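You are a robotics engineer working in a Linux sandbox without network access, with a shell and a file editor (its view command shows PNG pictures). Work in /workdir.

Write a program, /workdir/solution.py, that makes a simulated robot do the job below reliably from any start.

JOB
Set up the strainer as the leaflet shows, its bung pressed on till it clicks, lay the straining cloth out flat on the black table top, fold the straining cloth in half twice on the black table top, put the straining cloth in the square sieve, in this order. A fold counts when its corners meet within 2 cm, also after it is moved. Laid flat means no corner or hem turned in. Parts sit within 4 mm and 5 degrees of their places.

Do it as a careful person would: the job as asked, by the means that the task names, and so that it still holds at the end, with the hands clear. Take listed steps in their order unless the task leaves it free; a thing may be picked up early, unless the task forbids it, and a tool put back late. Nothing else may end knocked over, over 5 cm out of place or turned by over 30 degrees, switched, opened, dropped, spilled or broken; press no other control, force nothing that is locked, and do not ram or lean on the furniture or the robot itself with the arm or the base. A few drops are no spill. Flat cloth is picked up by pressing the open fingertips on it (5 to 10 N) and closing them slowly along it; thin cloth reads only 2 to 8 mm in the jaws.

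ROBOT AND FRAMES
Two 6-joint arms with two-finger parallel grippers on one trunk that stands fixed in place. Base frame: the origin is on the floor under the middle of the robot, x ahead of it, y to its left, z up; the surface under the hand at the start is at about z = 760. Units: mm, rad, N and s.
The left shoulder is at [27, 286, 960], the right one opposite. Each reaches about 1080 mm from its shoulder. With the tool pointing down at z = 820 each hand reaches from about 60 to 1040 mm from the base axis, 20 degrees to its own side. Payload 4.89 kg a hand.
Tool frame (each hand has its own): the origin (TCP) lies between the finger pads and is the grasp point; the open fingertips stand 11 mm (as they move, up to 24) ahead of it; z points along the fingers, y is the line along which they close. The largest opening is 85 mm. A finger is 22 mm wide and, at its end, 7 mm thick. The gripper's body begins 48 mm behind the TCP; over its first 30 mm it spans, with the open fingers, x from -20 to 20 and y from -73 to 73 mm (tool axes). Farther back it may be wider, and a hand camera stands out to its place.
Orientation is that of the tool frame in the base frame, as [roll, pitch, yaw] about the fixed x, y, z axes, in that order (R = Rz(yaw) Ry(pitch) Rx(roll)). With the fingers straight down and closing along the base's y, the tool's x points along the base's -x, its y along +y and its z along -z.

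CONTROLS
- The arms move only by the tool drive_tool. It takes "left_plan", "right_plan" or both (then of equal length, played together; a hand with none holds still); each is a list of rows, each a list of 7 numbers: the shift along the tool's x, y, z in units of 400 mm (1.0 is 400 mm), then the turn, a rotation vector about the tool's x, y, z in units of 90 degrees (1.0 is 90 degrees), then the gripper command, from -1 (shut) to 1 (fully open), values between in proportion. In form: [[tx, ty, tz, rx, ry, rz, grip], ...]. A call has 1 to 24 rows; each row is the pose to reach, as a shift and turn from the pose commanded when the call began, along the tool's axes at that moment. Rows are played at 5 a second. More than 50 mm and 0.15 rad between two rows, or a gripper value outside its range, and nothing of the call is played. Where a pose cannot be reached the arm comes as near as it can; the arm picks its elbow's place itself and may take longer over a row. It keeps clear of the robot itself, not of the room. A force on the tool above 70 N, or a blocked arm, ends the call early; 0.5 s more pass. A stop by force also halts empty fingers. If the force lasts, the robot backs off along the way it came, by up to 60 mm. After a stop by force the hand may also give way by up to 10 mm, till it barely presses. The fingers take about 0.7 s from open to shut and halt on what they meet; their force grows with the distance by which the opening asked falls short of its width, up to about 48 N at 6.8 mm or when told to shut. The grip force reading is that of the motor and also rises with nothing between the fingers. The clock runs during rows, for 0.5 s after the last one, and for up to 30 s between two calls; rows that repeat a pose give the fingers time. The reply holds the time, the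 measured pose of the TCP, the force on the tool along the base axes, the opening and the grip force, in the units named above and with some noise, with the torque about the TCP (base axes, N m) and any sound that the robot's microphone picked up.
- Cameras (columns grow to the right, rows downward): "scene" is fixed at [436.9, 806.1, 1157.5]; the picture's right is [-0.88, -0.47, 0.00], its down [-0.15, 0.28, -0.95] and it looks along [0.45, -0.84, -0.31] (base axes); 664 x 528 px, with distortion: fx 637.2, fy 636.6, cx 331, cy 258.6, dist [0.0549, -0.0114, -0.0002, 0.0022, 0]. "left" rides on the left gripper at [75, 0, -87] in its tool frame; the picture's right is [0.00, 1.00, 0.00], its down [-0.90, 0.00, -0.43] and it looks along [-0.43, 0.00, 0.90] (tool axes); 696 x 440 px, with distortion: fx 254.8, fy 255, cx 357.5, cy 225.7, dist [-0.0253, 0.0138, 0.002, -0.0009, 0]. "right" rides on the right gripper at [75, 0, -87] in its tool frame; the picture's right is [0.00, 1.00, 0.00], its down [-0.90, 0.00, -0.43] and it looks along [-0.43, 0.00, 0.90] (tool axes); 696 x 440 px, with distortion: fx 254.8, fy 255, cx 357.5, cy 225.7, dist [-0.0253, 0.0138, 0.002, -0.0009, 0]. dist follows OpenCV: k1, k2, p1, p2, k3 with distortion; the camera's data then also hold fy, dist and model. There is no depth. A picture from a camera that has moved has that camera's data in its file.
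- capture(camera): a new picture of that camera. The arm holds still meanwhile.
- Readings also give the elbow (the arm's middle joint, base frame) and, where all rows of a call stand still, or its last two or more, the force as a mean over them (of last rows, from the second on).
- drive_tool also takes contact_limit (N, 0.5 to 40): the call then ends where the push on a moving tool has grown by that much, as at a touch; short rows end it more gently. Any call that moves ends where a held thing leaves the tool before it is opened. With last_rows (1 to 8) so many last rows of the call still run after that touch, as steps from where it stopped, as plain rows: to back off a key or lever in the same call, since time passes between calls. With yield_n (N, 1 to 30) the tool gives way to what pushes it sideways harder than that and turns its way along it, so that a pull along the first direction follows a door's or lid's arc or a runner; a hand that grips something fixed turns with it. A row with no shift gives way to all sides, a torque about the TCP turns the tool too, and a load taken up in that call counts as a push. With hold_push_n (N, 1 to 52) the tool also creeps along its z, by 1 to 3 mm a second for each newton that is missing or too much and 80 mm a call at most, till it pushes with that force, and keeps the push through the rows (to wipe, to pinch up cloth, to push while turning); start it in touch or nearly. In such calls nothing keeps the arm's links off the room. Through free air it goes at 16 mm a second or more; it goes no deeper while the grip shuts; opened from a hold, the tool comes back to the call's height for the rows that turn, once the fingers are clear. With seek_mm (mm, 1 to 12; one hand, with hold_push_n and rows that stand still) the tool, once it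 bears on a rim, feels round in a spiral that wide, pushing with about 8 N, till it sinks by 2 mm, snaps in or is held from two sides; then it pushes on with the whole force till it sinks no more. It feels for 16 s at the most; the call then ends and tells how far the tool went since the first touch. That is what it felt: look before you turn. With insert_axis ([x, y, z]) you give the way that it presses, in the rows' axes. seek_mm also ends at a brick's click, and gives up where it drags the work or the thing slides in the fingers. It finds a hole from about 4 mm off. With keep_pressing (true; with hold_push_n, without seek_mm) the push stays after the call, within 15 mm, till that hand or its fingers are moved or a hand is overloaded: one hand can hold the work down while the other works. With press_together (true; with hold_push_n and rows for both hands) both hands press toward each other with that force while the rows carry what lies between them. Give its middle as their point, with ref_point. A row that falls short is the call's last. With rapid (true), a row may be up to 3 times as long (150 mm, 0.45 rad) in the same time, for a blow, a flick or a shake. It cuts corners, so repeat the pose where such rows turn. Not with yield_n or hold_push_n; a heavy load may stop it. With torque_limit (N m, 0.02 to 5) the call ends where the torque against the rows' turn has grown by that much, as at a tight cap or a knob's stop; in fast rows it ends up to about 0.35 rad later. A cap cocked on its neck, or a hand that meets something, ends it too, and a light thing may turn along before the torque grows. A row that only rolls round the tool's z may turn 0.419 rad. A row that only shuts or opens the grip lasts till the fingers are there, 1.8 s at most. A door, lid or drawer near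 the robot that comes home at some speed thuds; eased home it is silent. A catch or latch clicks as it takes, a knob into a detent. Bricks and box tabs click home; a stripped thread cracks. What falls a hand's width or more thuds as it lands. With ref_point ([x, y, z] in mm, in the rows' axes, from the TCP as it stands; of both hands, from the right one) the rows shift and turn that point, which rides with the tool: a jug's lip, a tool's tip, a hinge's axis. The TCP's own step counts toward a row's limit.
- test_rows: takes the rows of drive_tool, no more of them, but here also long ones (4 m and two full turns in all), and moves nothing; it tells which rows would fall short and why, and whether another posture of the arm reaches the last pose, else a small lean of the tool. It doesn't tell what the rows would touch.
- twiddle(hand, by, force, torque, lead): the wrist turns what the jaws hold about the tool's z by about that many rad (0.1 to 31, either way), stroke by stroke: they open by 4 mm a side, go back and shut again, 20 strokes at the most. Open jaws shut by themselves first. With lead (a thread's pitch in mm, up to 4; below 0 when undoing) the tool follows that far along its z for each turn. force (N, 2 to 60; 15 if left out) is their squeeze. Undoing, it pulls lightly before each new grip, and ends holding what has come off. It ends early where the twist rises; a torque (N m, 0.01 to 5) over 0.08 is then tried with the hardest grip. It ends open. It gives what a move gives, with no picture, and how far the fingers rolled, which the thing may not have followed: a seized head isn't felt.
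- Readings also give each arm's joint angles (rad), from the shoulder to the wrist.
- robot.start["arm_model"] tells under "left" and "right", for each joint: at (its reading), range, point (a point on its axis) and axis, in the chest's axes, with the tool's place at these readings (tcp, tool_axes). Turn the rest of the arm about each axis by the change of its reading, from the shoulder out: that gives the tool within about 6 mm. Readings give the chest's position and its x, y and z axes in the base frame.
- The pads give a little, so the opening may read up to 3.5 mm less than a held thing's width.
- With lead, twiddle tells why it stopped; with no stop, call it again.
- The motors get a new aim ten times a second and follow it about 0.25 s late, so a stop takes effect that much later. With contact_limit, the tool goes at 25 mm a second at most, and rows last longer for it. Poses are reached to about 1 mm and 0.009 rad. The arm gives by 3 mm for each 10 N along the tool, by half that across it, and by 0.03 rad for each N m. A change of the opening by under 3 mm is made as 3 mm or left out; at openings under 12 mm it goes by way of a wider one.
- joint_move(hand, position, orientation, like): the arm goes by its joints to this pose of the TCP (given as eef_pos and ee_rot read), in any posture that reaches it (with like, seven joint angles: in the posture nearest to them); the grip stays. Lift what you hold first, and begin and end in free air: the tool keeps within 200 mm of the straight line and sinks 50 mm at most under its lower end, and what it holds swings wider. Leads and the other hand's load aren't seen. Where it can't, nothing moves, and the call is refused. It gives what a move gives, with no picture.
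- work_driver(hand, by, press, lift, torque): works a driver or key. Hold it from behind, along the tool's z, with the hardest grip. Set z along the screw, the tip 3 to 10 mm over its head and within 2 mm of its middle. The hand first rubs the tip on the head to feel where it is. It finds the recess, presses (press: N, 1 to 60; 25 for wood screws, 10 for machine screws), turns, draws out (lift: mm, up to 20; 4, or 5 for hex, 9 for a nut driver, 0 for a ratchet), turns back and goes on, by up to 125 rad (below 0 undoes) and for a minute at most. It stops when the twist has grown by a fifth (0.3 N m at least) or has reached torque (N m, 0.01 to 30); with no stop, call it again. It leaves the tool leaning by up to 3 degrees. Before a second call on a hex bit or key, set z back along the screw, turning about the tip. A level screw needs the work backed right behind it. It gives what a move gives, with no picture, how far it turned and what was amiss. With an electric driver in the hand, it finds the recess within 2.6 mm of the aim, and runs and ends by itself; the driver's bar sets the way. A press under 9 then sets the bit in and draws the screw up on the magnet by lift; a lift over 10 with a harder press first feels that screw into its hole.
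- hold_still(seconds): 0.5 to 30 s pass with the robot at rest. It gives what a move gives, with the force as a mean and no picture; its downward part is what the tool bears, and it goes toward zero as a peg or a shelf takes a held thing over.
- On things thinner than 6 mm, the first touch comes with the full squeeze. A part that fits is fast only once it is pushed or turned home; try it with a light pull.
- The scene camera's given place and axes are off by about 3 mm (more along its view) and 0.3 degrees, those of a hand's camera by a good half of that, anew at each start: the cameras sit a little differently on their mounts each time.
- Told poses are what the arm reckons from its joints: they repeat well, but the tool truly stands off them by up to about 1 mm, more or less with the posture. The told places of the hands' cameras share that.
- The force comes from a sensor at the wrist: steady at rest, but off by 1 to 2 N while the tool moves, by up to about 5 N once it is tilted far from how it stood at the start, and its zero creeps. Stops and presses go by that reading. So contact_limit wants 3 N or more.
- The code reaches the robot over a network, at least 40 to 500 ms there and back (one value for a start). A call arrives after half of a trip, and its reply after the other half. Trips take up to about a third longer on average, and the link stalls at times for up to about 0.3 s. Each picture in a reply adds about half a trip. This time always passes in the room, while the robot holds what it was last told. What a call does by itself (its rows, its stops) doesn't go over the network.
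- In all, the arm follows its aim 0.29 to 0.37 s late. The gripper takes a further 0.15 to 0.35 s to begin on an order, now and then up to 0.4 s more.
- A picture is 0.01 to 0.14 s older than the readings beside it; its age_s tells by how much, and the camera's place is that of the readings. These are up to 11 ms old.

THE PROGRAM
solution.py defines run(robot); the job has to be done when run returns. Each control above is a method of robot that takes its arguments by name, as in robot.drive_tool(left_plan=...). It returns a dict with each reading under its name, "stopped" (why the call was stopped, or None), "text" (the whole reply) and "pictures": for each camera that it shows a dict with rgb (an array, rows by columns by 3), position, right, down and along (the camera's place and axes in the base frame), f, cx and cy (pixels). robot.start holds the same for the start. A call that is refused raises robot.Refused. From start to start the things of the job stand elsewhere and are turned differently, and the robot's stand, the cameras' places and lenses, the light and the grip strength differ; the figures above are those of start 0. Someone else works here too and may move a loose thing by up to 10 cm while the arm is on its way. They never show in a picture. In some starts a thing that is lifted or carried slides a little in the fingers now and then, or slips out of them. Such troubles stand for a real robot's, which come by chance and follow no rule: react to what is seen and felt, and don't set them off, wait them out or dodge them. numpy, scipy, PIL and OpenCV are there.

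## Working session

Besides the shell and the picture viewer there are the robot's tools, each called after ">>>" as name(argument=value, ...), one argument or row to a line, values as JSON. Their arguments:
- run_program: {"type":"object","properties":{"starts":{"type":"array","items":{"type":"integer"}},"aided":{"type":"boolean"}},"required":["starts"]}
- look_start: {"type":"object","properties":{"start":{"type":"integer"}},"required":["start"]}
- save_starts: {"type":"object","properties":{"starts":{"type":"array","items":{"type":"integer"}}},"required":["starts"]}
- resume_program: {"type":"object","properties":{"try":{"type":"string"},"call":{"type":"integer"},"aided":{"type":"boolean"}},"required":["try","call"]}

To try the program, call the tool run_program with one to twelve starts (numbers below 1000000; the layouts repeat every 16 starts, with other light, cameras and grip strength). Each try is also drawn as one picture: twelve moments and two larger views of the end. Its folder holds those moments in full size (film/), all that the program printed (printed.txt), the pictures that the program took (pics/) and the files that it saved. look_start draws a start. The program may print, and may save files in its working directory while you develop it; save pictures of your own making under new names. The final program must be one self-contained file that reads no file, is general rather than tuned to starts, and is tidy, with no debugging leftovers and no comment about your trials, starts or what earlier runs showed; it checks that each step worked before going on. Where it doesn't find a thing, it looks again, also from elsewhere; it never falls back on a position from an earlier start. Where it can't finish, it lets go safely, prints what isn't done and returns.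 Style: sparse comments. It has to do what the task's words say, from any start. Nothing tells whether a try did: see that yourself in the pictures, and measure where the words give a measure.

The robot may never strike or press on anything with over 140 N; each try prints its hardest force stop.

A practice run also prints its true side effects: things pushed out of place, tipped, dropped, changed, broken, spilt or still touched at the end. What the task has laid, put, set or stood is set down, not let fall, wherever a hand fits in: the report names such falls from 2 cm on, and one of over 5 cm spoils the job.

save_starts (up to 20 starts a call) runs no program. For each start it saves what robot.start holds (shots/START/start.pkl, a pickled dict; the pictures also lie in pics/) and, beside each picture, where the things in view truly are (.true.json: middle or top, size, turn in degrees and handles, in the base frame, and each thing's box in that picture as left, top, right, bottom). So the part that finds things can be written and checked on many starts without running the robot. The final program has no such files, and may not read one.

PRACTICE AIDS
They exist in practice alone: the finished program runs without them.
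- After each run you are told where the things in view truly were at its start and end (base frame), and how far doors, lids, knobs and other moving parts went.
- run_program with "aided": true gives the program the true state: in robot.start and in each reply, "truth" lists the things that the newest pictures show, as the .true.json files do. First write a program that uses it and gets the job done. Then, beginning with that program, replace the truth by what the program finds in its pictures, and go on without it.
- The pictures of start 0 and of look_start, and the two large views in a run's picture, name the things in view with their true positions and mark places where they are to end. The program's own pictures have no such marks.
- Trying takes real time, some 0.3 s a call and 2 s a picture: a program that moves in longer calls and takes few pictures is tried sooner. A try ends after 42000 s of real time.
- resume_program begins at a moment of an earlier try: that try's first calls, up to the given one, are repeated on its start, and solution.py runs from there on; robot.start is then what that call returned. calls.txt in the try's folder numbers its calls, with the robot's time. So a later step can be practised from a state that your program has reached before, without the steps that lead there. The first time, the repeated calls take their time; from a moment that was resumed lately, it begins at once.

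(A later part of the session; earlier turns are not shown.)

```bash
cd /workdir/dev; cat h_cloth.py
```

```text
# ---------------------------------------------------------------- the cloth

def on_tips(tip, R, opening=0.0):
    """The tool's position with the lowest edge of its fingertips at the height of tip, about that point."""
    return tip - R[:, 2] * tip_length(opening) + UP * (11 * abs(R[2, 0]) + 8 * abs(R[2, 1]))


@dataclass
class Spot:
    """Where to pinch. The fingers close across the ridge; the one on the side of still stays in place."""

    place: np.ndarray
    ridge: np.ndarray
    opening: float
    hem: np.ndarray = None
    still: np.ndarray = None
    cost: float = 0.0


class Job(Strainer):
    """Spreads the cloth, folds it twice and lays it in the sieve."""

    def __init__(self, robot):
        super().__init__(robot)
        self.folds = self.setbacks = 0
        self.smoothed, self.sure = 0.0, []
        self.spots, self.stills = {}, {}
        self.crease, self.near_sieve = np.zeros(3), False
        self.rng = np.random.default_rng(0)
        self.cloth = np.array([600.0, 50.0, TABLE])

    # ------------------------------------------------------------ looking

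    def outline_in(self, views):
        zones = [self.table.zone(v, ("board",)) for v in views]
        outline = Outline.find(views, zones, [cloth_mask(v, zone) for v, zone in zip(views, zones)], self.cloth)
        if outline is not None:
            self.cloth = at(outline.middle, TABLE)
            self.table.mark("cloth", outline.points, CLOTH_HEAP)
        return outline

    def see_cloth(self):
        """The cloth's outline from above, through both hands' cameras."""
        arms = self.arms
        for attempt in range(4):
            aim = self.cloth
            poses = {h: arms.eye_pose(h, aim + [0, s * 115, 0], 0.0, 440, 95) for h, s in zip(HANDS, (1, -1))}
            poses = {h: pose or arms.home(h) for h, pose in poses.items()}
            arms.move_all({h: arms.route(h, *pose, 85.0) for h, pose in poses.items()})
            _S["tag"] = "see"
            outline = self.outline_in([arms.look(h) for h in HANDS])
            if outline is None:
                self.cloth = np.array([600.0, 50.0, TABLE])
                self.outline_in(self.overview(self.rng.uniform(-40, 40)))
            elif not outline.cut.any() or norm(self.cloth - aim) < 30 or attempt == 3:
                return outline
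        raise Mishap("the cloth can't be seen on the table")

    # ------------------------------------------------------------ moves

    def ground(self, q):
        board = morph(self.table.things["board"][0], cv2.MORPH_DILATE, 8)
        return TABLE + RAIL_HEIGHT * float(self.table.grid.value(board, q)[0])

    def poses_over(self, hand, spot, heights):
        arms, points = self.arms, gripper_points(spot.opening)
        place = spot.place + UP * (self.ground(spot.place) - TABLE)
        for flip, lean in itertools.product((0, np.pi), (0, 0.15, 0.3, -0.15, -0.3)):
            R = down(bearing(spot.ridge) + flip, lean)
            p = on_tips(place, R, spot.opening)
            if arms.slack(hand, p, R) > 0 and arms.clearance(p, R, points, heights) > -1:
                twist = abs(wrap(heading_of(R) - arms.azimuth(hand, p, R)))
                yield hand, p, R, spot, spot.cost + twist + 3 * abs(lean) + norm((p - arms.base[hand])[:2]) / 50

    def reach_for(self, choices, orders=(HANDS, HANDS[::-1]), within=()):
        """Brings one or two hands over the best of the spots from which each may choose."""
        arms = self.arms
        heights = self.table.heights(("cloth", "board", *within), 8)
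        options = [option for order in orders for option in itertools.product(*(
            [pose for spot in spots for pose in self.poses_over(hand, spot, heights)] for hand, spots in zip(order, choices)))]
        costs = [sum(cost for *_, cost in option) + self.rng.normal() * self.setbacks for option in options]
        for option in (options[k] for k in np.argsort(costs)[:300]):
            poses = {hand: (p, R) for hand, p, R, *_ in option}
            if len(poses) == 1:
                arms.give_way(OTHER[option[0][0]], option[0][1])
            shut = {hand: (p + self.shift(spot, R, spot.opening), R) for hand, p, R, spot, _ in option}
            if arms.gap(shut) < ARM_GAP:
                continue
            ways = {hand: arms.route(hand, p + UP * 60, R, spot.opening) for hand, p, R, spot, _ in option}
            if arms.reaches({hand: way + [(poses[hand][0] + UP * 10,)] for hand, way in ways.items()}):
                arms.move_all(ways)
                self.spots = {hand: spot for hand, _, _, spot, _ in option}
                self.stills = {hand: R.T @ self.shift(spot, R, 1) for hand, _, R, spot, _ in option}
                return poses
        raise Mishap("no way to reach the cloth")

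    @staticmethod
    def shift(spot, R, closed):
        return np.zeros(3) if spot.still is None else R[:, 1] * np.sign(R[:, 1] @ spot.still) * closed / 2

    def touch(self, poses):
        self.arms.move_all({h: [(p + UP * 14, R)] for h, (p, R) in poses.items()}, 25.0)
        self.arms.move_all({h: [(p - UP * 8, R)] for h, (p, R) in poses.items()}, 4.0, contact_limit=4)

    def press(self, openings, force):
        """Runs each hand's fingers through some openings while their tips bear on the cloth."""
        arms, paths = self.arms, {}
        for hand, steps in openings.items():
            p, R = arms.pos(hand), arms.rot(hand)
            closed = steps[0] - np.r_[steps[0], steps[:-1]]
            # Rows that don't move would each wait for the fingers.
            paths[hand] = [(p + R @ self.stills[hand] * closed[k] + R[:, 0] * 0.3 * (k % 2) * (k < len(steps) - 2), R, opening)
                           for k, opening in enumerate(steps)]
        arms.play(paths, hold_push_n=force)

    def pinch(self, poses):
        arms = self.arms
        self.touch(poses)
        for _ in range(4):
            first = {h: min(self.spots[h].opening, round(arms.width(h) + 2)) for h in poses}
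            closing = np.arange(max(first.values()) - 4, 12.5, -4)
            try:
                self.press({h: np.minimum([85] * 4 + list(closing) + [0] * 5, first[h] * (first[h] > 12)) for h in poses}, 7)
                arms.move_all({h: [(arms.pos(h) + UP * 10,)] for h in poses})
                break
            except Slipped:
                continue
        print("pinched", [(h, arms.width(h)) for h in poses])
        if not all(arms.holds(h) for h in poses):
            self.unpinch(poses)
            raise Mishap("the fingers didn't get hold of the cloth")

    def check_hold(self, hands):
        if not all(self.arms.holds(h) for h in hands):
            raise Slipped("the cloth isn't in the fingers")

    def unpinch(self, hands, force=4):
        """Sets a pinch down and opens it along the table, which takes its pleat out."""
        arms = self.arms
        widest = {h: max(self.spots[h].opening + 4, 44) for h in hands}
        opening = np.arange(13, max(widest.values()), 4.0)
        with suppress(Slipped):
            arms.move_all({h: [(arms.pos(h) - UP * 25,)] for h in hands}, 4.0, contact_limit=4)
            self.press({h: np.minimum([0] * 3 + list(opening) + [85] * 3, widest[h]) for h in hands}, force)
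        if min(arms.width(h) for h in hands) < 40:
            arms.play({h: [(arms.pos(h), arms.rot(h), widest[h])] * 3 for h in hands})
        arms.move_all({h: [(arms.pos(h) + UP * 70,)] for h in hands}, 15.0)

    def runway(self, size, lead_in, yaws, near=(520.0, 30.0)):
        """The middle of the best place for laying down a rectangle, and the direction in which to draw it there."""
        table, grid = self.table, self.table.grid
        free = table.room(("cloth",)).astype(np.float32)
        unsafe = (~table.top | (table.heights(("cloth", "board"), 10) > TABLE)).astype(np.float32)
        cost = 0.05 * np.linalg.norm(grid.xy - near, axis=2)
        half = norm(size) / 2 + lead_in + grid.step
        window = Grid((-half, -half), (half, half), grid.step)
        best = None
        for k, yaw in enumerate(yaws):
            body = window.polygon(square((0, 0), yaw, *size)).astype(np.uint8)
            lead = window.polygon(square(-toward(yaw) * (size[0] + lead_in) / 2, yaw, lead_in, size[1]))
            taken = cv2.filter2D((free == 0).astype(np.float32), -1, body / body.sum())
            score = np.minimum(cv2.erode(free, body), 40) - 600 * taken - cost - 2 * k
            score -= 60 * cv2.filter2D(unsafe, -1, lead / lead.sum())
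            cell = np.unravel_index(np.argmax(score), grid.shape)
            if best is None or score[cell] > best[0]:
                best = score[cell], at(grid.place(cell), TABLE), toward(yaw)
        return best[1:]

    def apart(self, tips, uprights, lean=0.0):
        """Poses on these fingertips, leaning away from each other by so much."""
        poses = {}
        for hand in HANDS:
            R = turn(np.cross(UP, unit(at(tips[hand] - tips[OTHER[hand]], 0))) * lean) @ uprights[hand]
            poses[hand] = on_tips(tips[hand], R), R
        return poses

    def spaced(self, stages):
        """Waypoints through stages of (fingertips, rotations), with the least lean that keeps the arms apart."""
        for lean in (0, 0.1, 0.2, 0.3, 0.4):
            poses = [self.apart(*stage, lean) for stage in stages]
            if min(self.arms.gap(pose) for pose in poses) > ARM_GAP:
                break
        return {hand: [pose[hand] for pose in poses] for hand in HANDS}

    def hang_pair(self, start, way, most):
        """Lifts the cloth to hang from both hands at start, taut and across the way. Returns their grips."""
        arms = self.arms
        span = norm(arms.tip("left") - arms.tip("right")) - 8
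        middle = (arms.tip("left") + arms.tip("right")) / 2
        line = unit(at(arms.tip("left") - arms.tip("right"), 0))
        across = np.cross(UP, way) * np.sign(np.cross(UP, way)[1])
        swing = wrap(bearing(across) - bearing(line))
        swings = {}
        for h, s in zip(HANDS, (1, -1)):
            now, there = arms.azimuth(h, arms.pos(h), arms.rot(h)), arms.azimuth(h, start + s * across * 100, down())
            twist = wrap(heading_of(arms.rot(h)) - now) + wrap(now - there)
            swings[h] = np.clip(twist + swing + wrap(bearing(-s * line) - bearing(self.spots[h].hem)), -2.6, 2.6) - twist

        def stage(carried, lifted, turned, span):
            centre = at(middle + (start - middle) * carried, middle[2] + (start[2] - middle[2]) * lifted)
            return ({h: centre + s * turn(UP * swing * turned) @ line * span / 2 for h, s in zip(HANDS, (1, -1))},
                    {h: down(heading_of(arms.rot(h)) + swings[h] * turned) for h in HANDS})

        early = np.interp(middle[0] - start[0], [100, 250], [0, 0.4])
        shares = (early, 0.6, 0), (0.5, 0.8, 0.25), (0.7, 1, 0.5), (0.85, 1, 0.75), (1, 1, 1)
        taut = stage(1, 1, 1, max(most, span + 20))
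        ways = self.spaced([stage(*share, span) for share in shares] + [taut])
        arms.move_all({h: way[:-1] for h, way in ways.items()}, 20.0)
        self.check_hold(HANDS)
        arms.move_all({h: way[-1:] for h, way in ways.items()}, 3.0, contact_limit=3.5)
        span = norm(arms.tip("left") - arms.tip("right")) - 6
        print("span", span)
        peek(self, "hang")
        return {h: (s * across * span / 2, taut[1][h]) for h, s in zip(HANDS, (1, -1))}

    def swing(self, hang, end, way):
        """The fingertips' path that swings a hanging cloth back and lays it down, so that no hem is tucked under."""
        back, top = 0.73 * hang + 98, 1.1 * hang + 21
        stages = [(0.46 * hang + 36, top), (back, top), (back, top), (back - 105, top - 85), (0.45 * hang - 30, 0.75 * hang - 68), (0.15 * hang + 12, 0.2 * hang)]
        return [end - way * behind + UP * height for behind, height in stages]

    def lay(self, grips, path, end, way, leans):
        """Lays the hanging cloth down along a swing. leans: how far the fingers point back at first and at last."""
        arms = self.arms
        ways = self.spaced([({h: tip + offset for h, (offset, _) in grips.items()},
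                             {h: turn(np.cross(UP, way) * lean) @ R for h, (_, R) in grips.items()})
                            for tip, lean in zip(path + [end + UP * 5], np.interp(range(len(path) + 1), [2, len(path)], leans))])
        arms.move_all({hand: way[:1] for hand, way in ways.items()}, 20.0)
        arms.rest(1.0)
        self.check_hold(HANDS)
        arms.play(arms.rows({hand: way[1:-1] for hand, way in ways.items()}, 149.0, 0.44), rapid=True)
        arms.move_all({hand: way[-1:] for hand, way in ways.items()}, 12.0)
        self.check_hold(HANDS)

    def draw_out(self, hand):
        """Draws the cloth out long from one hand, which brings a corner out at its far end."""
        arms = self.arms
        arms.move(OTHER[hand], at(arms.pos(OTHER[hand]), max(arms.pos(OTHER[hand])[2], TABLE + 150)), opening=50.0)
        arms.park(OTHER[hand])
        side = 1 if hand == "left" else -1
        self.cloth, way = self.runway((440, 200), 110, side * np.radians([120, 140, 100, 160, 80, 60]))
        end, path = self.cloth + way * 170, []
        for behind, height, lean in ((490, 430, 0.8), (360, 350, 0.8), (32, 26, 0), (0, 6, 0)):
            R = turn(np.cross(UP, way) * lean) @ down(bearing(-way))
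            path.append((on_tips(end - way * behind + UP * height, R), R))
        arms.move(hand, at((2 * arms.pos(hand) + path[0][0]) / 3, max(arms.pos(hand)[2], TABLE + 280)), step=25.0)
        arms.move_all({hand: path[:1]}, 25.0)
        self.check_hold([hand])
        arms.move_all({hand: path[1:]}, 18.0)
        self.unpinch([hand])

    def put_cloth_down(self):
        arms = self.arms
        hands = [h for h in HANDS if arms.holds(h)]
        if len(hands) == 1:
            self.draw_out(hands[0])
        elif hands:
            middle = (arms.tip("left") + arms.tip("right")) / 2
            offsets = {h: at(arms.tip(h) - middle, 0) for h in hands}
            self.cloth = self.runway(2 * np.abs(offsets["left"][:2]) + 160, 10, [0.0], middle[:2])[0]
            arms.move_all({h: [(at(arms.pos(h) + self.cloth - middle, arms.pos(h)[2]),),
                               (on_tips(self.cloth + offsets[h] + UP * 20, arms.rot(h)),)] for h in hands}, 20.0)
            self.unpinch(hands)

    def recover(self):
        if self.sieve is not None:
            self.setbacks += 1
            try:
                self.arms.rest()
                self.put_cloth_down()
            except Mishap as mishap:
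                print("while setting the cloth down:", mishap)
        super().recover()

    # ------------------------------------------------------------ spreading

    def corner_spots(self, corner, held):
        """Pinches at a corner with their ridge along one of its hems, where the cloth folds most readily."""
        hem, side = corner.hems[held], corner.hems[1 - held]
        deep = np.interp(corner.quality, [0.1, 0.4], [5, 0]) + min(self.setbacks, 2) * 3
        tip = at(corner.tip, TABLE)
        return [Spot(tip + hem * (19 + deep) + side * (13 + deep), side, 36 + deep, hem, hem),
                Spot(tip + hem * (20 + deep) + side * (21 + deep), hem, 38 + deep, hem, cost=4)]

    def hem_spots(self, corner, hem):
        """Pinches at a corner and near the end of a stretch of the outline that begins there."""
        middle, d = fit_line(hem[-22:-4])
        side = np.array([-d[1], d[0]]) * np.sign(cross(hem[12] - hem[0], corner.inward))
        first = at(corner.tip, TABLE) + corner.inward * 30
        second = at(middle + d * max(0, 120 - norm(middle - corner.tip)) + side * 22, TABLE)
        line = unit(second - first)
        return [[Spot(first, line, 38, line)], [Spot(second, -line, 38, -line)]]

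    def lay_sheet(self, inward):
        """Lays out what both hands have pinched, drawing it toward the robot or away from it."""
        centre, way = self.runway((CLOTH_SIDE, CLOTH_SIDE), 80, np.pi * inward + np.radians([0, 8, -8, 16, -16, 25, -25]))
        end, hang = centre + way * (CLOTH_SIDE / 2 - 14), CLOTH_SIDE - 18
        grips = self.hang_pair(self.swing(hang, end, way)[0], way, 420)
        span = 2 * norm(grips["left"][0])
        self.lay(grips, self.swing(hang + np.clip(0.4 * (220 - span), 0, 50), end, way), end, way, (0.3, 0))
        self.cloth = centre
        self.sure = [end + unit(offset) * 150 for offset, _ in grips.values() if 215 < span < 285]
        self.unpinch(HANDS)

    def smooth(self, corners):
        """Strokes opposite corners apart with the fingertips."""
        arms = self.arms
        for a, b in ((corners[0], corners[2]), (corners[1], corners[3])):
            d = at(unit(b - a), 0)
            pull = np.clip((CLOTH_SIDE * np.sqrt(2) - norm(b - a)) / 2 + 4, 6, 18)
            spots = [at(a, TABLE) + d * 38, at(b, TABLE) - d * 38]
            poses = self.reach_for([[Spot(q, d, 0.0)] for q in spots])
            self.touch(poses)
            outward = {h: unit(at(arms.pos(h) - arms.pos(OTHER[h]), 0)) for h in HANDS}
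            arms.play({h: [(arms.pos(h) + outward[h] * x, arms.rot(h), 0.0) for x in np.r_[0, 0, np.arange(0, pull + 1, 3)]]
                       for h in HANDS}, hold_push_n=4)
            arms.move_all({h: [(arms.pos(h) + UP * 50,)] for h in HANDS}, 15.0)

    def spread(self, outline):
        """One round of work on a cloth that isn't flat yet."""
        corners, blunt, stray = outline.quad()
        share = outline.area / CLOTH_SIDE ** 2
        if side_lengths(corners).min() > 272 and share > max(0.84, self.smoothed + 0.025) and blunt.max() < 12:
            self.smoothed = share
            print("ACT smooth")
            return self.smooth(corners)
        found = outline.corners()
        if not found:
            raise Mishap("no corner of the cloth shows")
        for c in found:
            c.quality *= np.exp(self.rng.normal() * 0.15 * (1 + 3 * self.setbacks))
            c.quality *= 1 + any(norm(c.tip - q[:2]) < 45 for q in self.sure)
        self.smoothed, self.sure = 0.0, []

        def pair_merit(pair):
            a, b = pair
            arc, sag = outline.between(a, b)
            merit = np.interp(norm(a.tip - b.tip), [120, 220, 325, 350], [0, 1, 1, 0]) * np.interp(sag, [14, 60], [1, 0.3])
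            return merit * np.interp(arc, [180, 275, 298, 335, 380], [0.2, 0.35, 1, 1, 0.4]) * (a.quality + 0.06) * (b.quality + 0.06)

        pair = max(itertools.combinations(found, 2), key=pair_merit, default=None)
        corner, hem = max(((c, outline.hem(c, s)) for c in found for s in (1, -1)),
                          key=lambda o: o[0].quality * min(norm(o[1][-1] - o[0].tip), 240))
        print("corners", [(c.tip.astype(int).tolist(), round(c.quality, 2)) for c in found], pair and pair_merit(pair), norm(hem[-1] - corner.tip))
        if pair is not None and pair_merit(pair) > 0.03:
            print("ACT pair", pair[0].tip, pair[1].tip)
            choices = [self.corner_spots(a, int(outline.steps(a, b) < 0)) for a, b in (pair, pair[::-1])]
        else:
            if corner.quality < 0.15 or norm(hem[-1] - corner.tip) < 110 + 25 * self.setbacks:
                print("ACT bulge")
                corner = max(found, key=lambda c: (c.quality + 0.02) * norm(c.tip - outline.middle))
                hem = outline.to_bulge(corner, self.rng)
            print("ACT hem", corner.tip, hem[-1])
            choices = self.hem_spots(corner, hem)
        self.pinch(self.reach_for(choices))
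        # Drawn toward the side on which its held hem lies, the cloth keeps the same face up.
        left, right = (self.spots[h].place[:2] for h in HANDS)
        self.lay_sheet(cross(left - right, (left + right) / 2 - outline.points.mean(0)) > 0)

    # ------------------------------------------------------------ folding

    def fold(self, corners, k, opening):
        """Pinches the middles of sides k and k + 2, lifts the cloth so that it hangs doubled, and lays it down."""
        arms = self.arms
        a, b = ((corners[i] + corners[(i + 1) % 4]) / 2 for i in (k, k + 2))
        d = at(unit(b - a), 0)
        self.pinch(self.reach_for([[Spot(at(q, TABLE) + e * 22, e, opening, e)] for q, e in ((a, d), (b, -d))]))
        closed_side = np.sign((arms.tip("left") - arms.tip("right")) @ self.crease) if self.folds else 0
        centre, way = self.runway((CLOTH_SIDE / 2 + 60, norm(b - a)), 60, np.pi + np.radians([0, 10, -10, 20, -20]), (500.0, 60.0))
        end = centre + way * (CLOTH_SIDE / 4 - 30)
        path = self.swing(CLOTH_SIDE / 2 - opening / 3, end, way)
        grips = self.hang_pair(path[0], way, norm(b - a) - 20)
        self.lay(grips, path, end, way, (0.1, 0.7))
        arms.play({h: [(arms.pos(h), arms.rot(h), x) for x in (14, 26, 26)] for h in HANDS})
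        arms.move_all({h: [(arms.pos(h) + way * 30 + UP * 10,), (arms.pos(h) + way * 40 + UP * 80,)] for h in HANDS}, 12.0)
        self.cloth, self.crease = end - way * CLOTH_SIDE / 4, way + closed_side * unit(grips["left"][0])

    # ------------------------------------------------------------ into the sieve

    def sieve_floor(self):
        return self.sieve[:3] - UP * (SIEVE_HEIGHT - SIEVE_WALL)

    def put_in_sieve(self, corners):
        """Hangs the folded cloth from its closed corner and lays it along a diagonal of the sieve."""
        arms = self.arms
        corner = max(corners, key=lambda c: c @ self.crease[:2])
        out = at(unit(corner - corners.mean(0)), 0)
        arms.park("right")
        self.pinch(self.reach_for([[Spot(at(corner, TABLE) - out * 16, out, 68)]], [("left",)]))
        hang, options = 215, []
        for way in (toward(self.sieve[3] + (k + 0.5) * np.pi / 2) for k in range(4)):
            R = turn(UP * (bearing(way) - bearing(out))) @ arms.rot("left")
            stages = [(-105, hang + 60), (-105, hang + 12), (-60, hang - 30), (62, 28), (84, 10)]
            path = [(on_tips(self.sieve_floor() + way * along + UP * height, R), R) for along, height in stages]
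            slack = min(arms.slack("left", *pose) for pose in path)
            options.append((min(slack, 50) - 15 * abs(wrap(bearing(way) - bearing(out))), path))
        path = max(options, key=lambda option: option[0])[1]
        arms.move("left", at(arms.pos("left") - out * 150, TABLE + hang + 50), step=15.0)
        peek(self, "lifted")
        arms.move_all({"left": [(at(arms.pos("left"), path[0][0][2]),), path[0]]}, 22.0)
        self.check_hold(["left"])
        peek(self, "over")
        arms.move_all({"left": path[1:]}, 10.0)
        self.check_hold(["left"])
        self.spots["left"].opening = 40
        self.unpinch(["left"], 3)

    def outline_in_sieve(self):
        """The outline of whatever cloth shows within the sieve's rim, or None."""
        _S["tag"] = "sieve"
        view = self.arms.inspect("left", self.sieve[:3], bearing(self.sieve[:3] - self.arms.base["left"]), 290, 75)
        rim = np.c_[square(self.sieve, self.sieve[3], SIEVE_SIDE - 4), np.full(4, self.sieve[2])]
        zone = cv2.fillConvexPoly(np.zeros_like(view.clear), view.project(rim).astype(np.int32), 1) > 0
        pale = morph((view.tint(1) < 0.1) & (view.grey > 0.4 * np.percentile(view.grey[zone], 95)), cv2.MORPH_OPEN, 2)
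        return Outline.find([view], [zone], [pale], self.sieve, self.sieve_floor()[2] + 6)

    def take_from_sieve(self, outline):
        offset = (outline.points.mean(0) - self.sieve[:2]) @ turn(UP * self.sieve[3])[:2, :2]
        spot = self.sieve_floor() + turn(UP * self.sieve[3]) @ at(np.clip(offset, -50, 50), 0)
        self.pinch(self.reach_for([[Spot(spot, toward(self.sieve[3]), 56)]], [("left",)], ("sieve", "pan", "walls")))
        self.arms.move("left", self.arms.pos("left") + UP * 330, step=20.0)
        self.put_cloth_down()

    def cloth_step(self):
        if self.near_sieve:
            outline = self.outline_in_sieve()
            if outline is not None:
                size = np.array(cv2.minAreaRect(outline.points.astype(np.float32))[1])
                print("in sieve", size, outline.area / (CLOTH_SIDE / 2) ** 2, outline.cut.mean(), outline.quad()[1:])
                if self.folds == 2 and not outline.cut.any():
                    return True
                self.folds = 0
                self.take_from_sieve(outline)
            self.near_sieve = False
        outline = self.see_cloth()
        corners, blunt, stray = outline.quad()
        sides = side_lengths(corners)
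        print("quad", corners.round().tolist(), sides.round(), blunt.round(), round(stray, 1), round(outline.area / CLOTH_SIDE ** 2, 3), outline.cut.mean())
        neat = blunt.max() < 7 and stray < 11 and not outline.cut.any()
        long = int(sides[1] + sides[3] > sides[0] + sides[2])
        if neat and sides.min() > CLOTH_SIDE - 13 and outline.area > 0.94 * CLOTH_SIDE ** 2:
            print("ACT fold 1")
            along = np.abs(np.diff(corners, axis=0)[:2, 0])
            self.fold(corners, int(along[1] > along[0]), 38)
            self.folds = 1
        elif neat and self.folds == 1 and np.abs(np.roll(sides, long) / CLOTH_SIDE - [1, 0.5, 1, 0.5]).max() < 0.045:
            print("ACT fold 2")
            self.fold(corners, long, 50)
            self.folds = 2
        elif self.folds == 2 and np.abs(sides / CLOTH_SIDE - 0.5).max() < 0.07:
            print("ACT transfer")
            self.near_sieve = True
            self.put_in_sieve(corners)
        else:
            self.folds = 0
            self.spread(outline)
        self.setbacks = 0
        return False

    def do_cloth(self):
        if "cloth" in self.table.things:
            self.cloth = at(self.table.grid.xy[self.table.things["cloth"][0]].mean(0), TABLE)
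        self.persist("the cloth", self.cloth_step, _S.get("rounds", 30))
```

```bash
cd /workdir/dev; cat c_parts.py d_table.py
```

```text
# ---------------------------------------------------------------- the parts in pictures

def square_outline(side, along):
    """Points on the four sides of a square about the origin, and their outward directions."""
    sides = [toward(k * np.pi / 2) for k in range(4)]
    points = [d * side / 2 + np.outer(along, np.cross(UP, d)) for d in sides]
    return np.vstack(points), np.repeat(sides, len(along), axis=0)


def pan_outline(pose, view=None):
    """pose: x, y, yaw. The bars run along the pan's x."""
    along = np.r_[-104:-80:4, -59:-10:4, 11:60:4, 84:105:4]
    points, outward = square_outline(PAN_SIDE, along)
    R = turn(UP * pose[2])
    return at(pose, TABLE + PAN_HEIGHT) + points @ R.T, outward @ R.T


def sieve_frame(pose):
    return turn([pose[4], pose[5], 0]) @ turn(UP * pose[3])


def sieve_outline(pose, view=None):
    """pose: the middle of the rim, yaw, two tilts."""
    points, outward = square_outline(SIEVE_SIDE, np.arange(-88, 89, 5.5))
    R = sieve_frame(pose)
    points, outward = pose[:3] + points @ R.T, outward @ R.T
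    if view is not None:
        points -= np.outer(((view.pos - points) * outward).sum(1) > 0, R[:, 2] * SIEVE_HEIGHT)
    return points, outward


def search_pan(views):
    """The pan's place and its yaw up to a quarter turn: a square of edges at the height of its rim."""
    grid = Grid((200, -500), (1200, 800), 2.0)
    plane = grid.plane(TABLE + PAN_HEIGHT)
    slopes, foreign = [], np.zeros(grid.shape, np.float32)
    for view in views:
        flat, seen = np.log(view.sample(view.grey, plane) + 20), view.sees(plane)
        seen = morph(seen, cv2.MORPH_ERODE, 2)
        slopes.append([cv2.Sobel(flat, cv2.CV_32F, *d, ksize=3) * seen / 8 for d in ((0, 1), (1, 0))] + [seen])
        coloured = np.maximum(view.tint(1), view.tint(2)) > 0.12
        foreign = np.maximum(foreign, view.sample(coloured.astype(np.float32), plane) * seen)
    weight = np.maximum(sum(s[2].astype(np.float32) for s in slopes), 1.5)
    plain = cv2.blur(foreign, (90, 90)) < 0.04
    half, size = PAN_SIDE / 2 / grid.step, 171
    best = (0.0, None)
    for yaw in np.radians(np.arange(0, 90, 2.0)):
        sides = []
        for k in range(4):
            d = toward(yaw + k * np.pi / 2)[:2]
            fall = sum(np.clip(-(gx * d[0] + gy * d[1]), 0, 0.08) for gx, gy, _ in slopes) / weight
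            ends = size // 2 + half * (d + np.outer([-0.95, 0.95], [-d[1], d[0]]))
            kernel = np.zeros((size, size), np.float32)
            cv2.line(kernel, *(tuple(int(round(16 * c)) for c in e[::-1]) for e in ends), 1.0, 1, shift=4)
            sides.append(cv2.filter2D(cv2.dilate(fall.astype(np.float32), disc(1)), -1, kernel / kernel.sum()))
        score = (np.mean(sides, 0) + np.min(sides, 0)) * plain
        cell = np.unravel_index(np.argmax(score), grid.shape)
        if score[cell] > best[0]:
            best = score[cell], np.r_[grid.place(cell), yaw]
    return best[1] if best[0] > 0.06 else None


def notch_evidence(views, pose):
    """How much more the rim is broken at the notches' places on the pan's x walls than on its y walls."""
    score = np.zeros(2)
    offsets = np.arange(-14, 14.1, 1.0)
    for view in views:
        for k in range(4):
            d = toward(pose[2] + k * np.pi / 2)
            for notch in NOTCHES:
                rim = at(pose, TABLE + PAN_HEIGHT) + d * (PAN_SIDE / 2 - 1.5)
                rim = rim + np.outer(notch + offsets, np.cross(UP, d))
                if view.sees(rim).all():
                    level = np.log(view.sample(view.grey, rim) + 10)
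                    gap = level[np.abs(offsets) < 5].mean()
                    score[k % 2] += np.clip(min(level[:5].mean(), level[-5:].mean()) - gap, -0.3, 0.3)
    return score[0] - score[1]


def bar_frame(pose):
    return turn(UP * pose[3]) @ turn([0, pose[4], 0])


def bar_outline(pose, view):
    """pose: the middle, yaw, pitch."""
    half = BAR_LENGTH / 2
    points, outward = [], []
    for s in (-1, 1):
        edge = [([x, s * BAR_WIDTH / 2], [0, s]) for x in np.arange(-102, 103, 4.0)]
        edge += [([s * half, y], [s, 0]) for y in np.arange(-7, 7.1, 1.4)]
        edge += [([e * (half - x), s * HEAD_WIDTH / 2], [0, s]) for x in (3, 4, 5) for e in (-1, 1)]
        points += [[*p, BAR_HEIGHT / 2] for p, _ in edge]
        outward += [[*d, 0] for _, d in edge]
    R = bar_frame(pose)
    points, outward = pose[:3] + np.array(points) @ R.T, np.array(outward) @ R.T
    points -= np.outer(((view.pos - points) * outward).sum(1) > 0, R[:, 2] * BAR_HEIGHT)
    return points, outward


def whiteness(view):
    return view.colour.min(2)


def greenness(view):
    return view.colour @ np.float32([-0.5, 1, -0.5])


def bar_clarity(view, pose):
    """How white a streak is, and how far it stands out from what lies beside it and beyond its ends."""
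    level, frame = np.log(whiteness(view) + 20), bar_frame(pose)

    def lightest(xs, ys):
        points = pose[:3] + box_corners(xs, ys, (0,)) @ frame.T
        return np.where(view.sees(points), view.sample(level, points), 0).reshape(len(xs), -1).max(1)

    xs = np.arange(-110, 111, 10.0)
    shaft, beside = lightest(xs, (-3, 0, 3)), lightest(xs, (-17, 17))
    if (shaft > 0).sum() < 10:
        return 0.0
    own = np.median(shaft[shaft > 0])
    stands_out = min(np.percentile((shaft - beside)[shaft > 0], 25), own - lightest((-142, 142), (-3, 0, 3)).max())
    return stands_out + min(own - np.percentile(level[view.clear > 0], 99), 0)


def search_bars(view, z, low=(200, -750), high=(1150, 750)):
    """Places and yaws of bar-sized white streaks."""
    grid = Grid(low, high, 2.0)
    plane = grid.plane(z)
    seen = view.sees(plane)
    level = cv2.GaussianBlur(np.log(view.sample(whiteness(view), plane) + 20), (0, 0), 1.0)

    def shifted(image, d):
        M = np.float32([[1, 0, -d[1] / grid.step], [0, 1, -d[0] / grid.step]])
        return cv2.warpAffine(image, M, image.shape[::-1], borderMode=cv2.BORDER_REPLICATE)

    seen = seen & (view.sample(np.maximum(view.tint(1), view.tint(2)), plane) < 0.07)
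    best, yaws = np.zeros(grid.shape, np.float32), np.zeros(grid.shape)
    for yaw in np.radians(np.arange(0, 180, 2.0)):
        d, n = toward(yaw)[:2], toward(yaw + np.pi / 2)[:2]
        ridge = np.clip(level - np.maximum(shifted(level, n * 15), shifted(level, -n * 15)), 0, 0.4) * seen
        kernel = np.zeros((121, 121), np.float32)
        ends = 60 + np.outer([-1, 1], d) * (BAR_LENGTH / 2 - 2) / grid.step
        cv2.line(kernel, *(tuple(int(round(16 * c)) for c in e[::-1]) for e in ends), 1.0, 1, shift=4)
        score = cv2.filter2D(ridge.astype(np.float32), -1, kernel / kernel.sum())
        beyond = np.maximum(*(shifted(ridge.astype(np.float32), s * d * (BAR_LENGTH / 2 + 22)) for s in (-1, 1)))
        score -= 0.8 * beyond
        yaws[score > best] = yaw
        best = np.maximum(best, score)
    found = []
    while best.max() > 0.2 and len(found) < 8:
        cell = np.unravel_index(np.argmax(best), grid.shape)
        found.append(np.r_[grid.place(cell), z, yaws[cell], 0.0])
        best[grid.polygon(square(found[-1], yaws[cell], 2 * BAR_LENGTH, 36))] = 0
    return [bar for bar in found if bar_clarity(view, bar) > -0.05]


def streak_ends(view, pose):
    """The rays to the two ends of the white streak through pose."""
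    level, frame, xs = np.log(whiteness(view) + 20), bar_frame(pose), np.arange(0, 230, 1.5)
    lines = [pose[:3] + box_corners(s * xs, (-4, 0, 4), (0,)) @ frame.T for s in (-1, 1)]
    levels = [view.sample(level, line).reshape(-1, 3).max(1) for line in lines]
    own = np.median([along[xs < 70] for along in levels])
    ends = [line[1 + 3 * np.argmax(np.cumsum(np.clip(along - own + 0.17, -0.17, 0.1)))] for line, along in zip(lines, levels)]
    return view.rays(view.project(ends))


def bar_from_ends(views, poses):
    """Where a bar is, at whatever height and slope, from its streaks in several pictures."""
    rays = [streak_ends(v, np.r_[p[:3], poses[0][3] + wrap(p[3] - poses[0][3], np.pi), 0]) for v, p in zip(views, poses)]
    ends = []
    for k in range(2):
        across = [np.eye(3) - np.outer(r[k], r[k]) for r in rays]
        ends.append(np.linalg.lstsq(sum(across), sum(A @ v.pos for A, v in zip(across, views)), rcond=None)[0])
    axis = unit(ends[1] - ends[0])
    return np.r_[np.mean(ends, 0) - UP * BAR_HEIGHT / 2, bearing(axis), -np.arcsin(axis[2])]


def common_mask(views, masks, grid, z, least=2):
    """Where on the plane z every picture that sees the place shows the mask."""
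    plane = grid.plane(z)
    seen = np.array([v.sees(plane) for v in views])
    hit = np.array([v.sample(m.astype(np.uint8) * 255, plane) > 127 for v, m in zip(views, masks)])
    return (hit | ~seen).all(0) & (seen.sum(0) >= min(least, len(views)))


def search_bung(views, grid):
    masks = [morph(v.tint(0) > 0.33, cv2.MORPH_DILATE, 2) for v in views]
    for least in (2, 1):
        for z in (TABLE + 14, TABLE + 40, TABLE + 70):
            found = blobs(common_mask(views, masks, grid, z, least), 330 / grid.step ** 2)
            found = [b for b in found if b.sum() < 3000 / grid.step ** 2]
            if found:
                return at(grid.xy[found[0]].mean(0), z)
    return None


def red_blob(view, near):
    """The whole outline, in pixels, of the bung-sized red thing nearest to a place."""
    size = view.K[0, 0] * BUNG_SIZE / ((near - view.pos) @ view.axes[2])
    best = None
    for blob in blobs(view.tint(0) > 0.3, 0.4 * size ** 2):
        px = np.argwhere(blob)[:, ::-1]
        off = norm(px.mean(0) - view.project(near)) / size
        if off < 5.5 and view.clear[blob].min() > 0 and (best is None or off < best[0]):
            best = off, cv2.convexHull(px.astype(np.float32))[:, 0]
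    return None if best is None else best[1]


def fit_bung(views, near):
    """The bung's middle and axis from its outlines; the axis points to its closed end."""
    outlines = [red_blob(v, near) for v in views]
    if any(o is None for o in outlines):
        return None
    angles = np.linspace(0, 2 * np.pi, 36, endpoint=False)
    fan = np.c_[np.cos(angles), np.sin(angles)]

    def misses(centre, axis, grow):
        a = unit(np.cross(axis, [0.3, 0.5, 0.81]))
        ring = fan @ [a, np.cross(axis, a)] * BUNG_SIZE / 2
        ends = [ring + axis * h for h in (-BUNG_SIZE / 2, BUNG_SIZE / 2 - 2)] + [0.85 * ring + axis * BUNG_SIZE / 2]
        hull = centre + np.vstack(ends)
        return np.concatenate([(v.project(hull) @ fan.T).max(0) + grow - (o @ fan.T).max(0)
                               for v, o in zip(views, outlines)])

    guess = views[-1].on_plane(outlines[-1].mean(0), near[2])
    fits = [least_squares(lambda x: np.r_[misses(x[:3], UP, x[3]), x[3]], np.r_[guess, 0], loss="soft_l1")]
    for yaw in np.arange(4) * np.pi / 4:
        fits.append(least_squares(lambda x: np.r_[misses(x[:3], toward(x[4]), x[3]), x[3]],
                                  np.r_[guess, 0, yaw], loss="soft_l1"))
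    x = min(fits, key=lambda f: f.cost * (1 if len(f.x) == 4 else 1.5)).x
    return x[:3], UP.copy() if len(x) == 4 else toward(x[4])


def shows_hole(view, centre, axis):
    """Whether the bung's end along axis is its open one."""
    a = unit(np.cross(axis, [0.3, 0.5, 0.81]))
    angles = np.linspace(0, 2 * np.pi, 16, endpoint=False)
    ring = np.c_[np.cos(angles), np.sin(angles)] @ [a, np.cross(axis, a)]
    face = centre + axis * BUNG_SIZE / 2
    inner, outer = (np.mean(view.sample(view.colour[..., 0].copy(), face + ring * r)) for r in (3.0, 8.5))
    return inner < 0.8 * outer


def search_sieve(views, grid):
    masks = [morph(v.tint(1) > 0.09, cv2.MORPH_CLOSE, 4) for v in views]
    for z in (TABLE + 30, TABLE + 70):
        for blob in blobs(common_mask(views, masks, grid, z, 1), 22000 / grid.step ** 2):
            (x, y), size, angle = cv2.minAreaRect(grid.xy[blob].astype(np.float32))
            if 150 < min(size) and max(size) < 290:
                return np.array([x, y, z + 12, np.radians(angle), 0, 0])
    return None


def cloth_mask(view, zone):
    """The pixels of light, sharply outlined stuff within zone; gleams on the table have soft outlines."""
    zone = zone & (view.clear > 0)
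    level = np.log(cv2.GaussianBlur(view.grey, (0, 0), 0.8) + 10)
    smooth = cv2.GaussianBlur(view.colour, (0, 0), 2.0)
    warmth = (smooth[..., :2].mean(2) - smooth[..., 2]) / (smooth.mean(2) + 10)
    coloured = np.max([view.tint(0) - 0.12, view.tint(1), view.tint(2)], axis=0) > 0.1
    zone &= ~morph(coloured, cv2.MORPH_DILATE, 2)
    if zone.sum() < 500:
        return np.zeros_like(zone)
    dark = zone & (level <= np.percentile(level[zone], 30))
    score = level - np.median(level[dark]) + 7 * np.clip(warmth - np.median(warmth[dark]), -0.1, 0.1)
    score = ndimage.median_filter(score, 3)
    slope = np.hypot(cv2.Sobel(level, cv2.CV_32F, 1, 0), cv2.Sobel(level, cv2.CV_32F, 0, 1)) / 8
    top = np.percentile(score[zone], 99)
    seeds = np.zeros(zone.shape, np.int32)
    seeds[~zone | morph(score < 0.3 * top, cv2.MORPH_ERODE, 1)] = 1
    seeds[morph(zone & (score > 0.68 * top), cv2.MORPH_ERODE, 1)] = 2
    relief = np.clip(level * 80 - 250, 0, 255).astype(np.uint8)
    mask = cv2.watershed(cv2.merge([relief] * 3), seeds) != 1
    mask &= zone
    keep = np.zeros_like(mask)
    sharp = cv2.dilate(slope, disc(2))
    for blob in blobs(ndimage.binary_fill_holes(mask), 150):
        rim = blob & ~morph(blob, cv2.MORPH_ERODE, 1) & morph(zone, cv2.MORPH_ERODE, 3)
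        if rim.sum() > 20 and np.median(sharp[rim]) > 0.08:
            keep |= blob
    return keep


# ---------------------------------------------------------------- the table

class Table:
    """What stands where on the table, as a map of heights."""

    def __init__(self):
        self.grid = Grid((150, -800), (1250, 850), 3.0)
        self.top = np.zeros(self.grid.shape, bool)
        self.things = {}
        self.leaflet = np.zeros(self.grid.shape)

    def mark(self, name, corners, height):
        self.things[name] = self.grid.polygon(corners), height

    def heights(self, without=(), margin=0.0):
        out = self.leaflet.copy()
        for name, (mask, height) in self.things.items():
            if name not in without:
                out = np.maximum(out, mask * height)
        if margin:
            out = cv2.dilate(out, disc(np.ceil(margin / self.grid.step)))
        return TABLE + out

    def bare(self, without=()):
        return self.top & (self.heights(without) <= TABLE)

    def room(self, without=()):
        """The distance from each cell to the nearest thing or edge."""
        return ndimage.distance_transform_edt(np.pad(self.bare(without), 1))[1:-1, 1:-1] * self.grid.step

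    def zone(self, view, without=()):
        """The pixels in which only the table top, the cloth or the things named can show."""
        rows, cols = np.indices(view.grey.shape)
        px = np.dstack([cols, rows])[::2, ::2].astype(float)
        heights = self.heights(("cloth", *without), 6.0)
        ok = self.grid.value(morph(self.top, cv2.MORPH_ERODE, 1), view.on_plane(px, TABLE))
        for z in TABLE + np.array([0.5, 20, 40, 60, 84]):
            ok &= self.grid.value(heights, view.on_plane(px, z), 0) < z
        return cv2.resize(ok.astype(np.uint8), view.grey.shape[::-1], interpolation=cv2.INTER_NEAREST) > 0

    def find_top(self, views):
        """The top ends toward the robot where the floor begins to show."""
        grid = self.grid
        floor = []
        for v in views:
            c = cv2.GaussianBlur(v.colour, (0, 0), 1.0)
            floor.append(((c[..., 0] - c[..., 2]) / (c.mean(2) + 10) > 0.17) & (v.tint(0) < 0.25))
        shows = np.zeros(grid.shape, bool)
        for v, mask in zip(views, floor):
            shows |= common_mask([v], [mask], grid, TABLE)
        shows = morph(shows, cv2.MORPH_OPEN, 2)
        x, y = grid.xy[:, 0, 0], grid.xy[0, :, 1]
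        middle = np.abs(y - 50) < 400
        rows = np.flatnonzero((shows[:, middle].mean(1) > 0.3) & (x < 560))
        if not len(rows):
            return False
        band = np.abs(x - x[rows[-1]]) < 40
        ends = [(y[j], x[np.flatnonzero(shows[:, j] & band)[-1]]) for j in np.flatnonzero(middle)
                if (shows[:, j] & band).any()]
        ends = np.array(ends)
        line = least_squares(lambda k: k[0] + k[1] * ends[:, 0] - ends[:, 1], [x[rows[-1]], 0], loss="cauchy", f_scale=3).x
        self.top = grid.xy[..., 0] > line[0] + line[1] * grid.xy[..., 1] + 4
        self.top &= grid.xy[..., 0] < line[0] + TABLE_DEPTH
        return True

    def trim_top(self):
        """Sideways, only the stretch that things stand on is known to be table."""
        y = self.grid.xy[..., 1]
        taken = y[self.things["board"][0] | self.things["pan"][0]]
        self.top &= (y > taken.min()) & (y < taken.max() + 15)

    def find_board(self, views):
        grid = self.grid
        masks = [np.maximum(v.tint(2), v.tint(1)) > 0.1 for v in views]
        plane = grid.plane(TABLE + BOARD_HEIGHT)
        votes = sum((v.sample(v.tint(2), plane) > 0.12) * v.sees(plane) * 1.0 for v in views)
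        blue = (votes > 0) & common_mask(views, [morph(m, cv2.MORPH_CLOSE, 8) for m in masks], grid, plane[0, 0, 2], 1)
        blue = morph(morph(blue & (grid.xy[..., 0] > grid.xy[self.top][:, 0].min()), cv2.MORPH_OPEN, 2), cv2.MORPH_CLOSE, 6)
        found = blobs(blue, 25000 / grid.step ** 2)
        if not found:
            return False
        self.mark("board", cv2.boxPoints(cv2.minAreaRect(grid.xy[found[0]].astype(np.float32))), RAIL_HEIGHT)
        return True

    def find_leaflet(self, views):
        """The leaflet's foot is the long straight step from the dark table to white paper."""
        grid = self.grid
        plane = grid.plane(TABLE + 2)
        total, count = np.zeros(grid.shape, np.float32), np.zeros(grid.shape, np.float32)
        for v in views:
            level = np.log(v.sample(whiteness(v), plane) + 20)
            seen = morph(v.sees(plane), cv2.MORPH_ERODE, 3)
            total += np.clip(np.roll(level, -2, 0) - np.roll(level, 2, 0), 0, 0.7) * seen
            count += seen
        step = total / np.maximum(count, 1) * (grid.xy[..., 0] < grid.xy[self.top][:, 0].max() - 60)
        step *= grid.xy[..., 0] > 560
        best = (0.3, None, 0.0)
        for yaw in np.radians(np.arange(-20, 21, 1.0)):
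            kernel = np.zeros((151, 151), np.float32)
            ends = 75 + np.outer([-1, 1], toward(yaw + np.pi / 2)[:2]) * 210 / grid.step
            cv2.line(kernel, *(tuple(int(round(16 * c)) for c in e[::-1]) for e in ends), 1.0, 1, shift=4)
            score = cv2.filter2D(step.astype(np.float32), -1, kernel / kernel.sum())
            cell = np.unravel_index(np.argmax(score), grid.shape)
            if score[cell] > best[0]:
                best = score[cell], grid.place(cell), yaw
        if best[1] is None:
            return False
        behind, aside = np.moveaxis((grid.xy - best[1]) @ turn(UP * best[2])[:2, :2], -1, 0)
        self.leaflet = np.clip(behind * 2.0 + 12, 0, 270) * ((behind > -4) & (np.abs(aside) < 222))
        return True

    def cloth_in(self, views):
        """The cloth's footprint on the map, or None."""
        masks = [cloth_mask(v, self.zone(v)) for v in views]
        found = blobs(morph(common_mask(views, masks, self.grid, TABLE + 4, 1), cv2.MORPH_OPEN, 1), 8000 / self.grid.step ** 2)
        return found[0] if found else None
```

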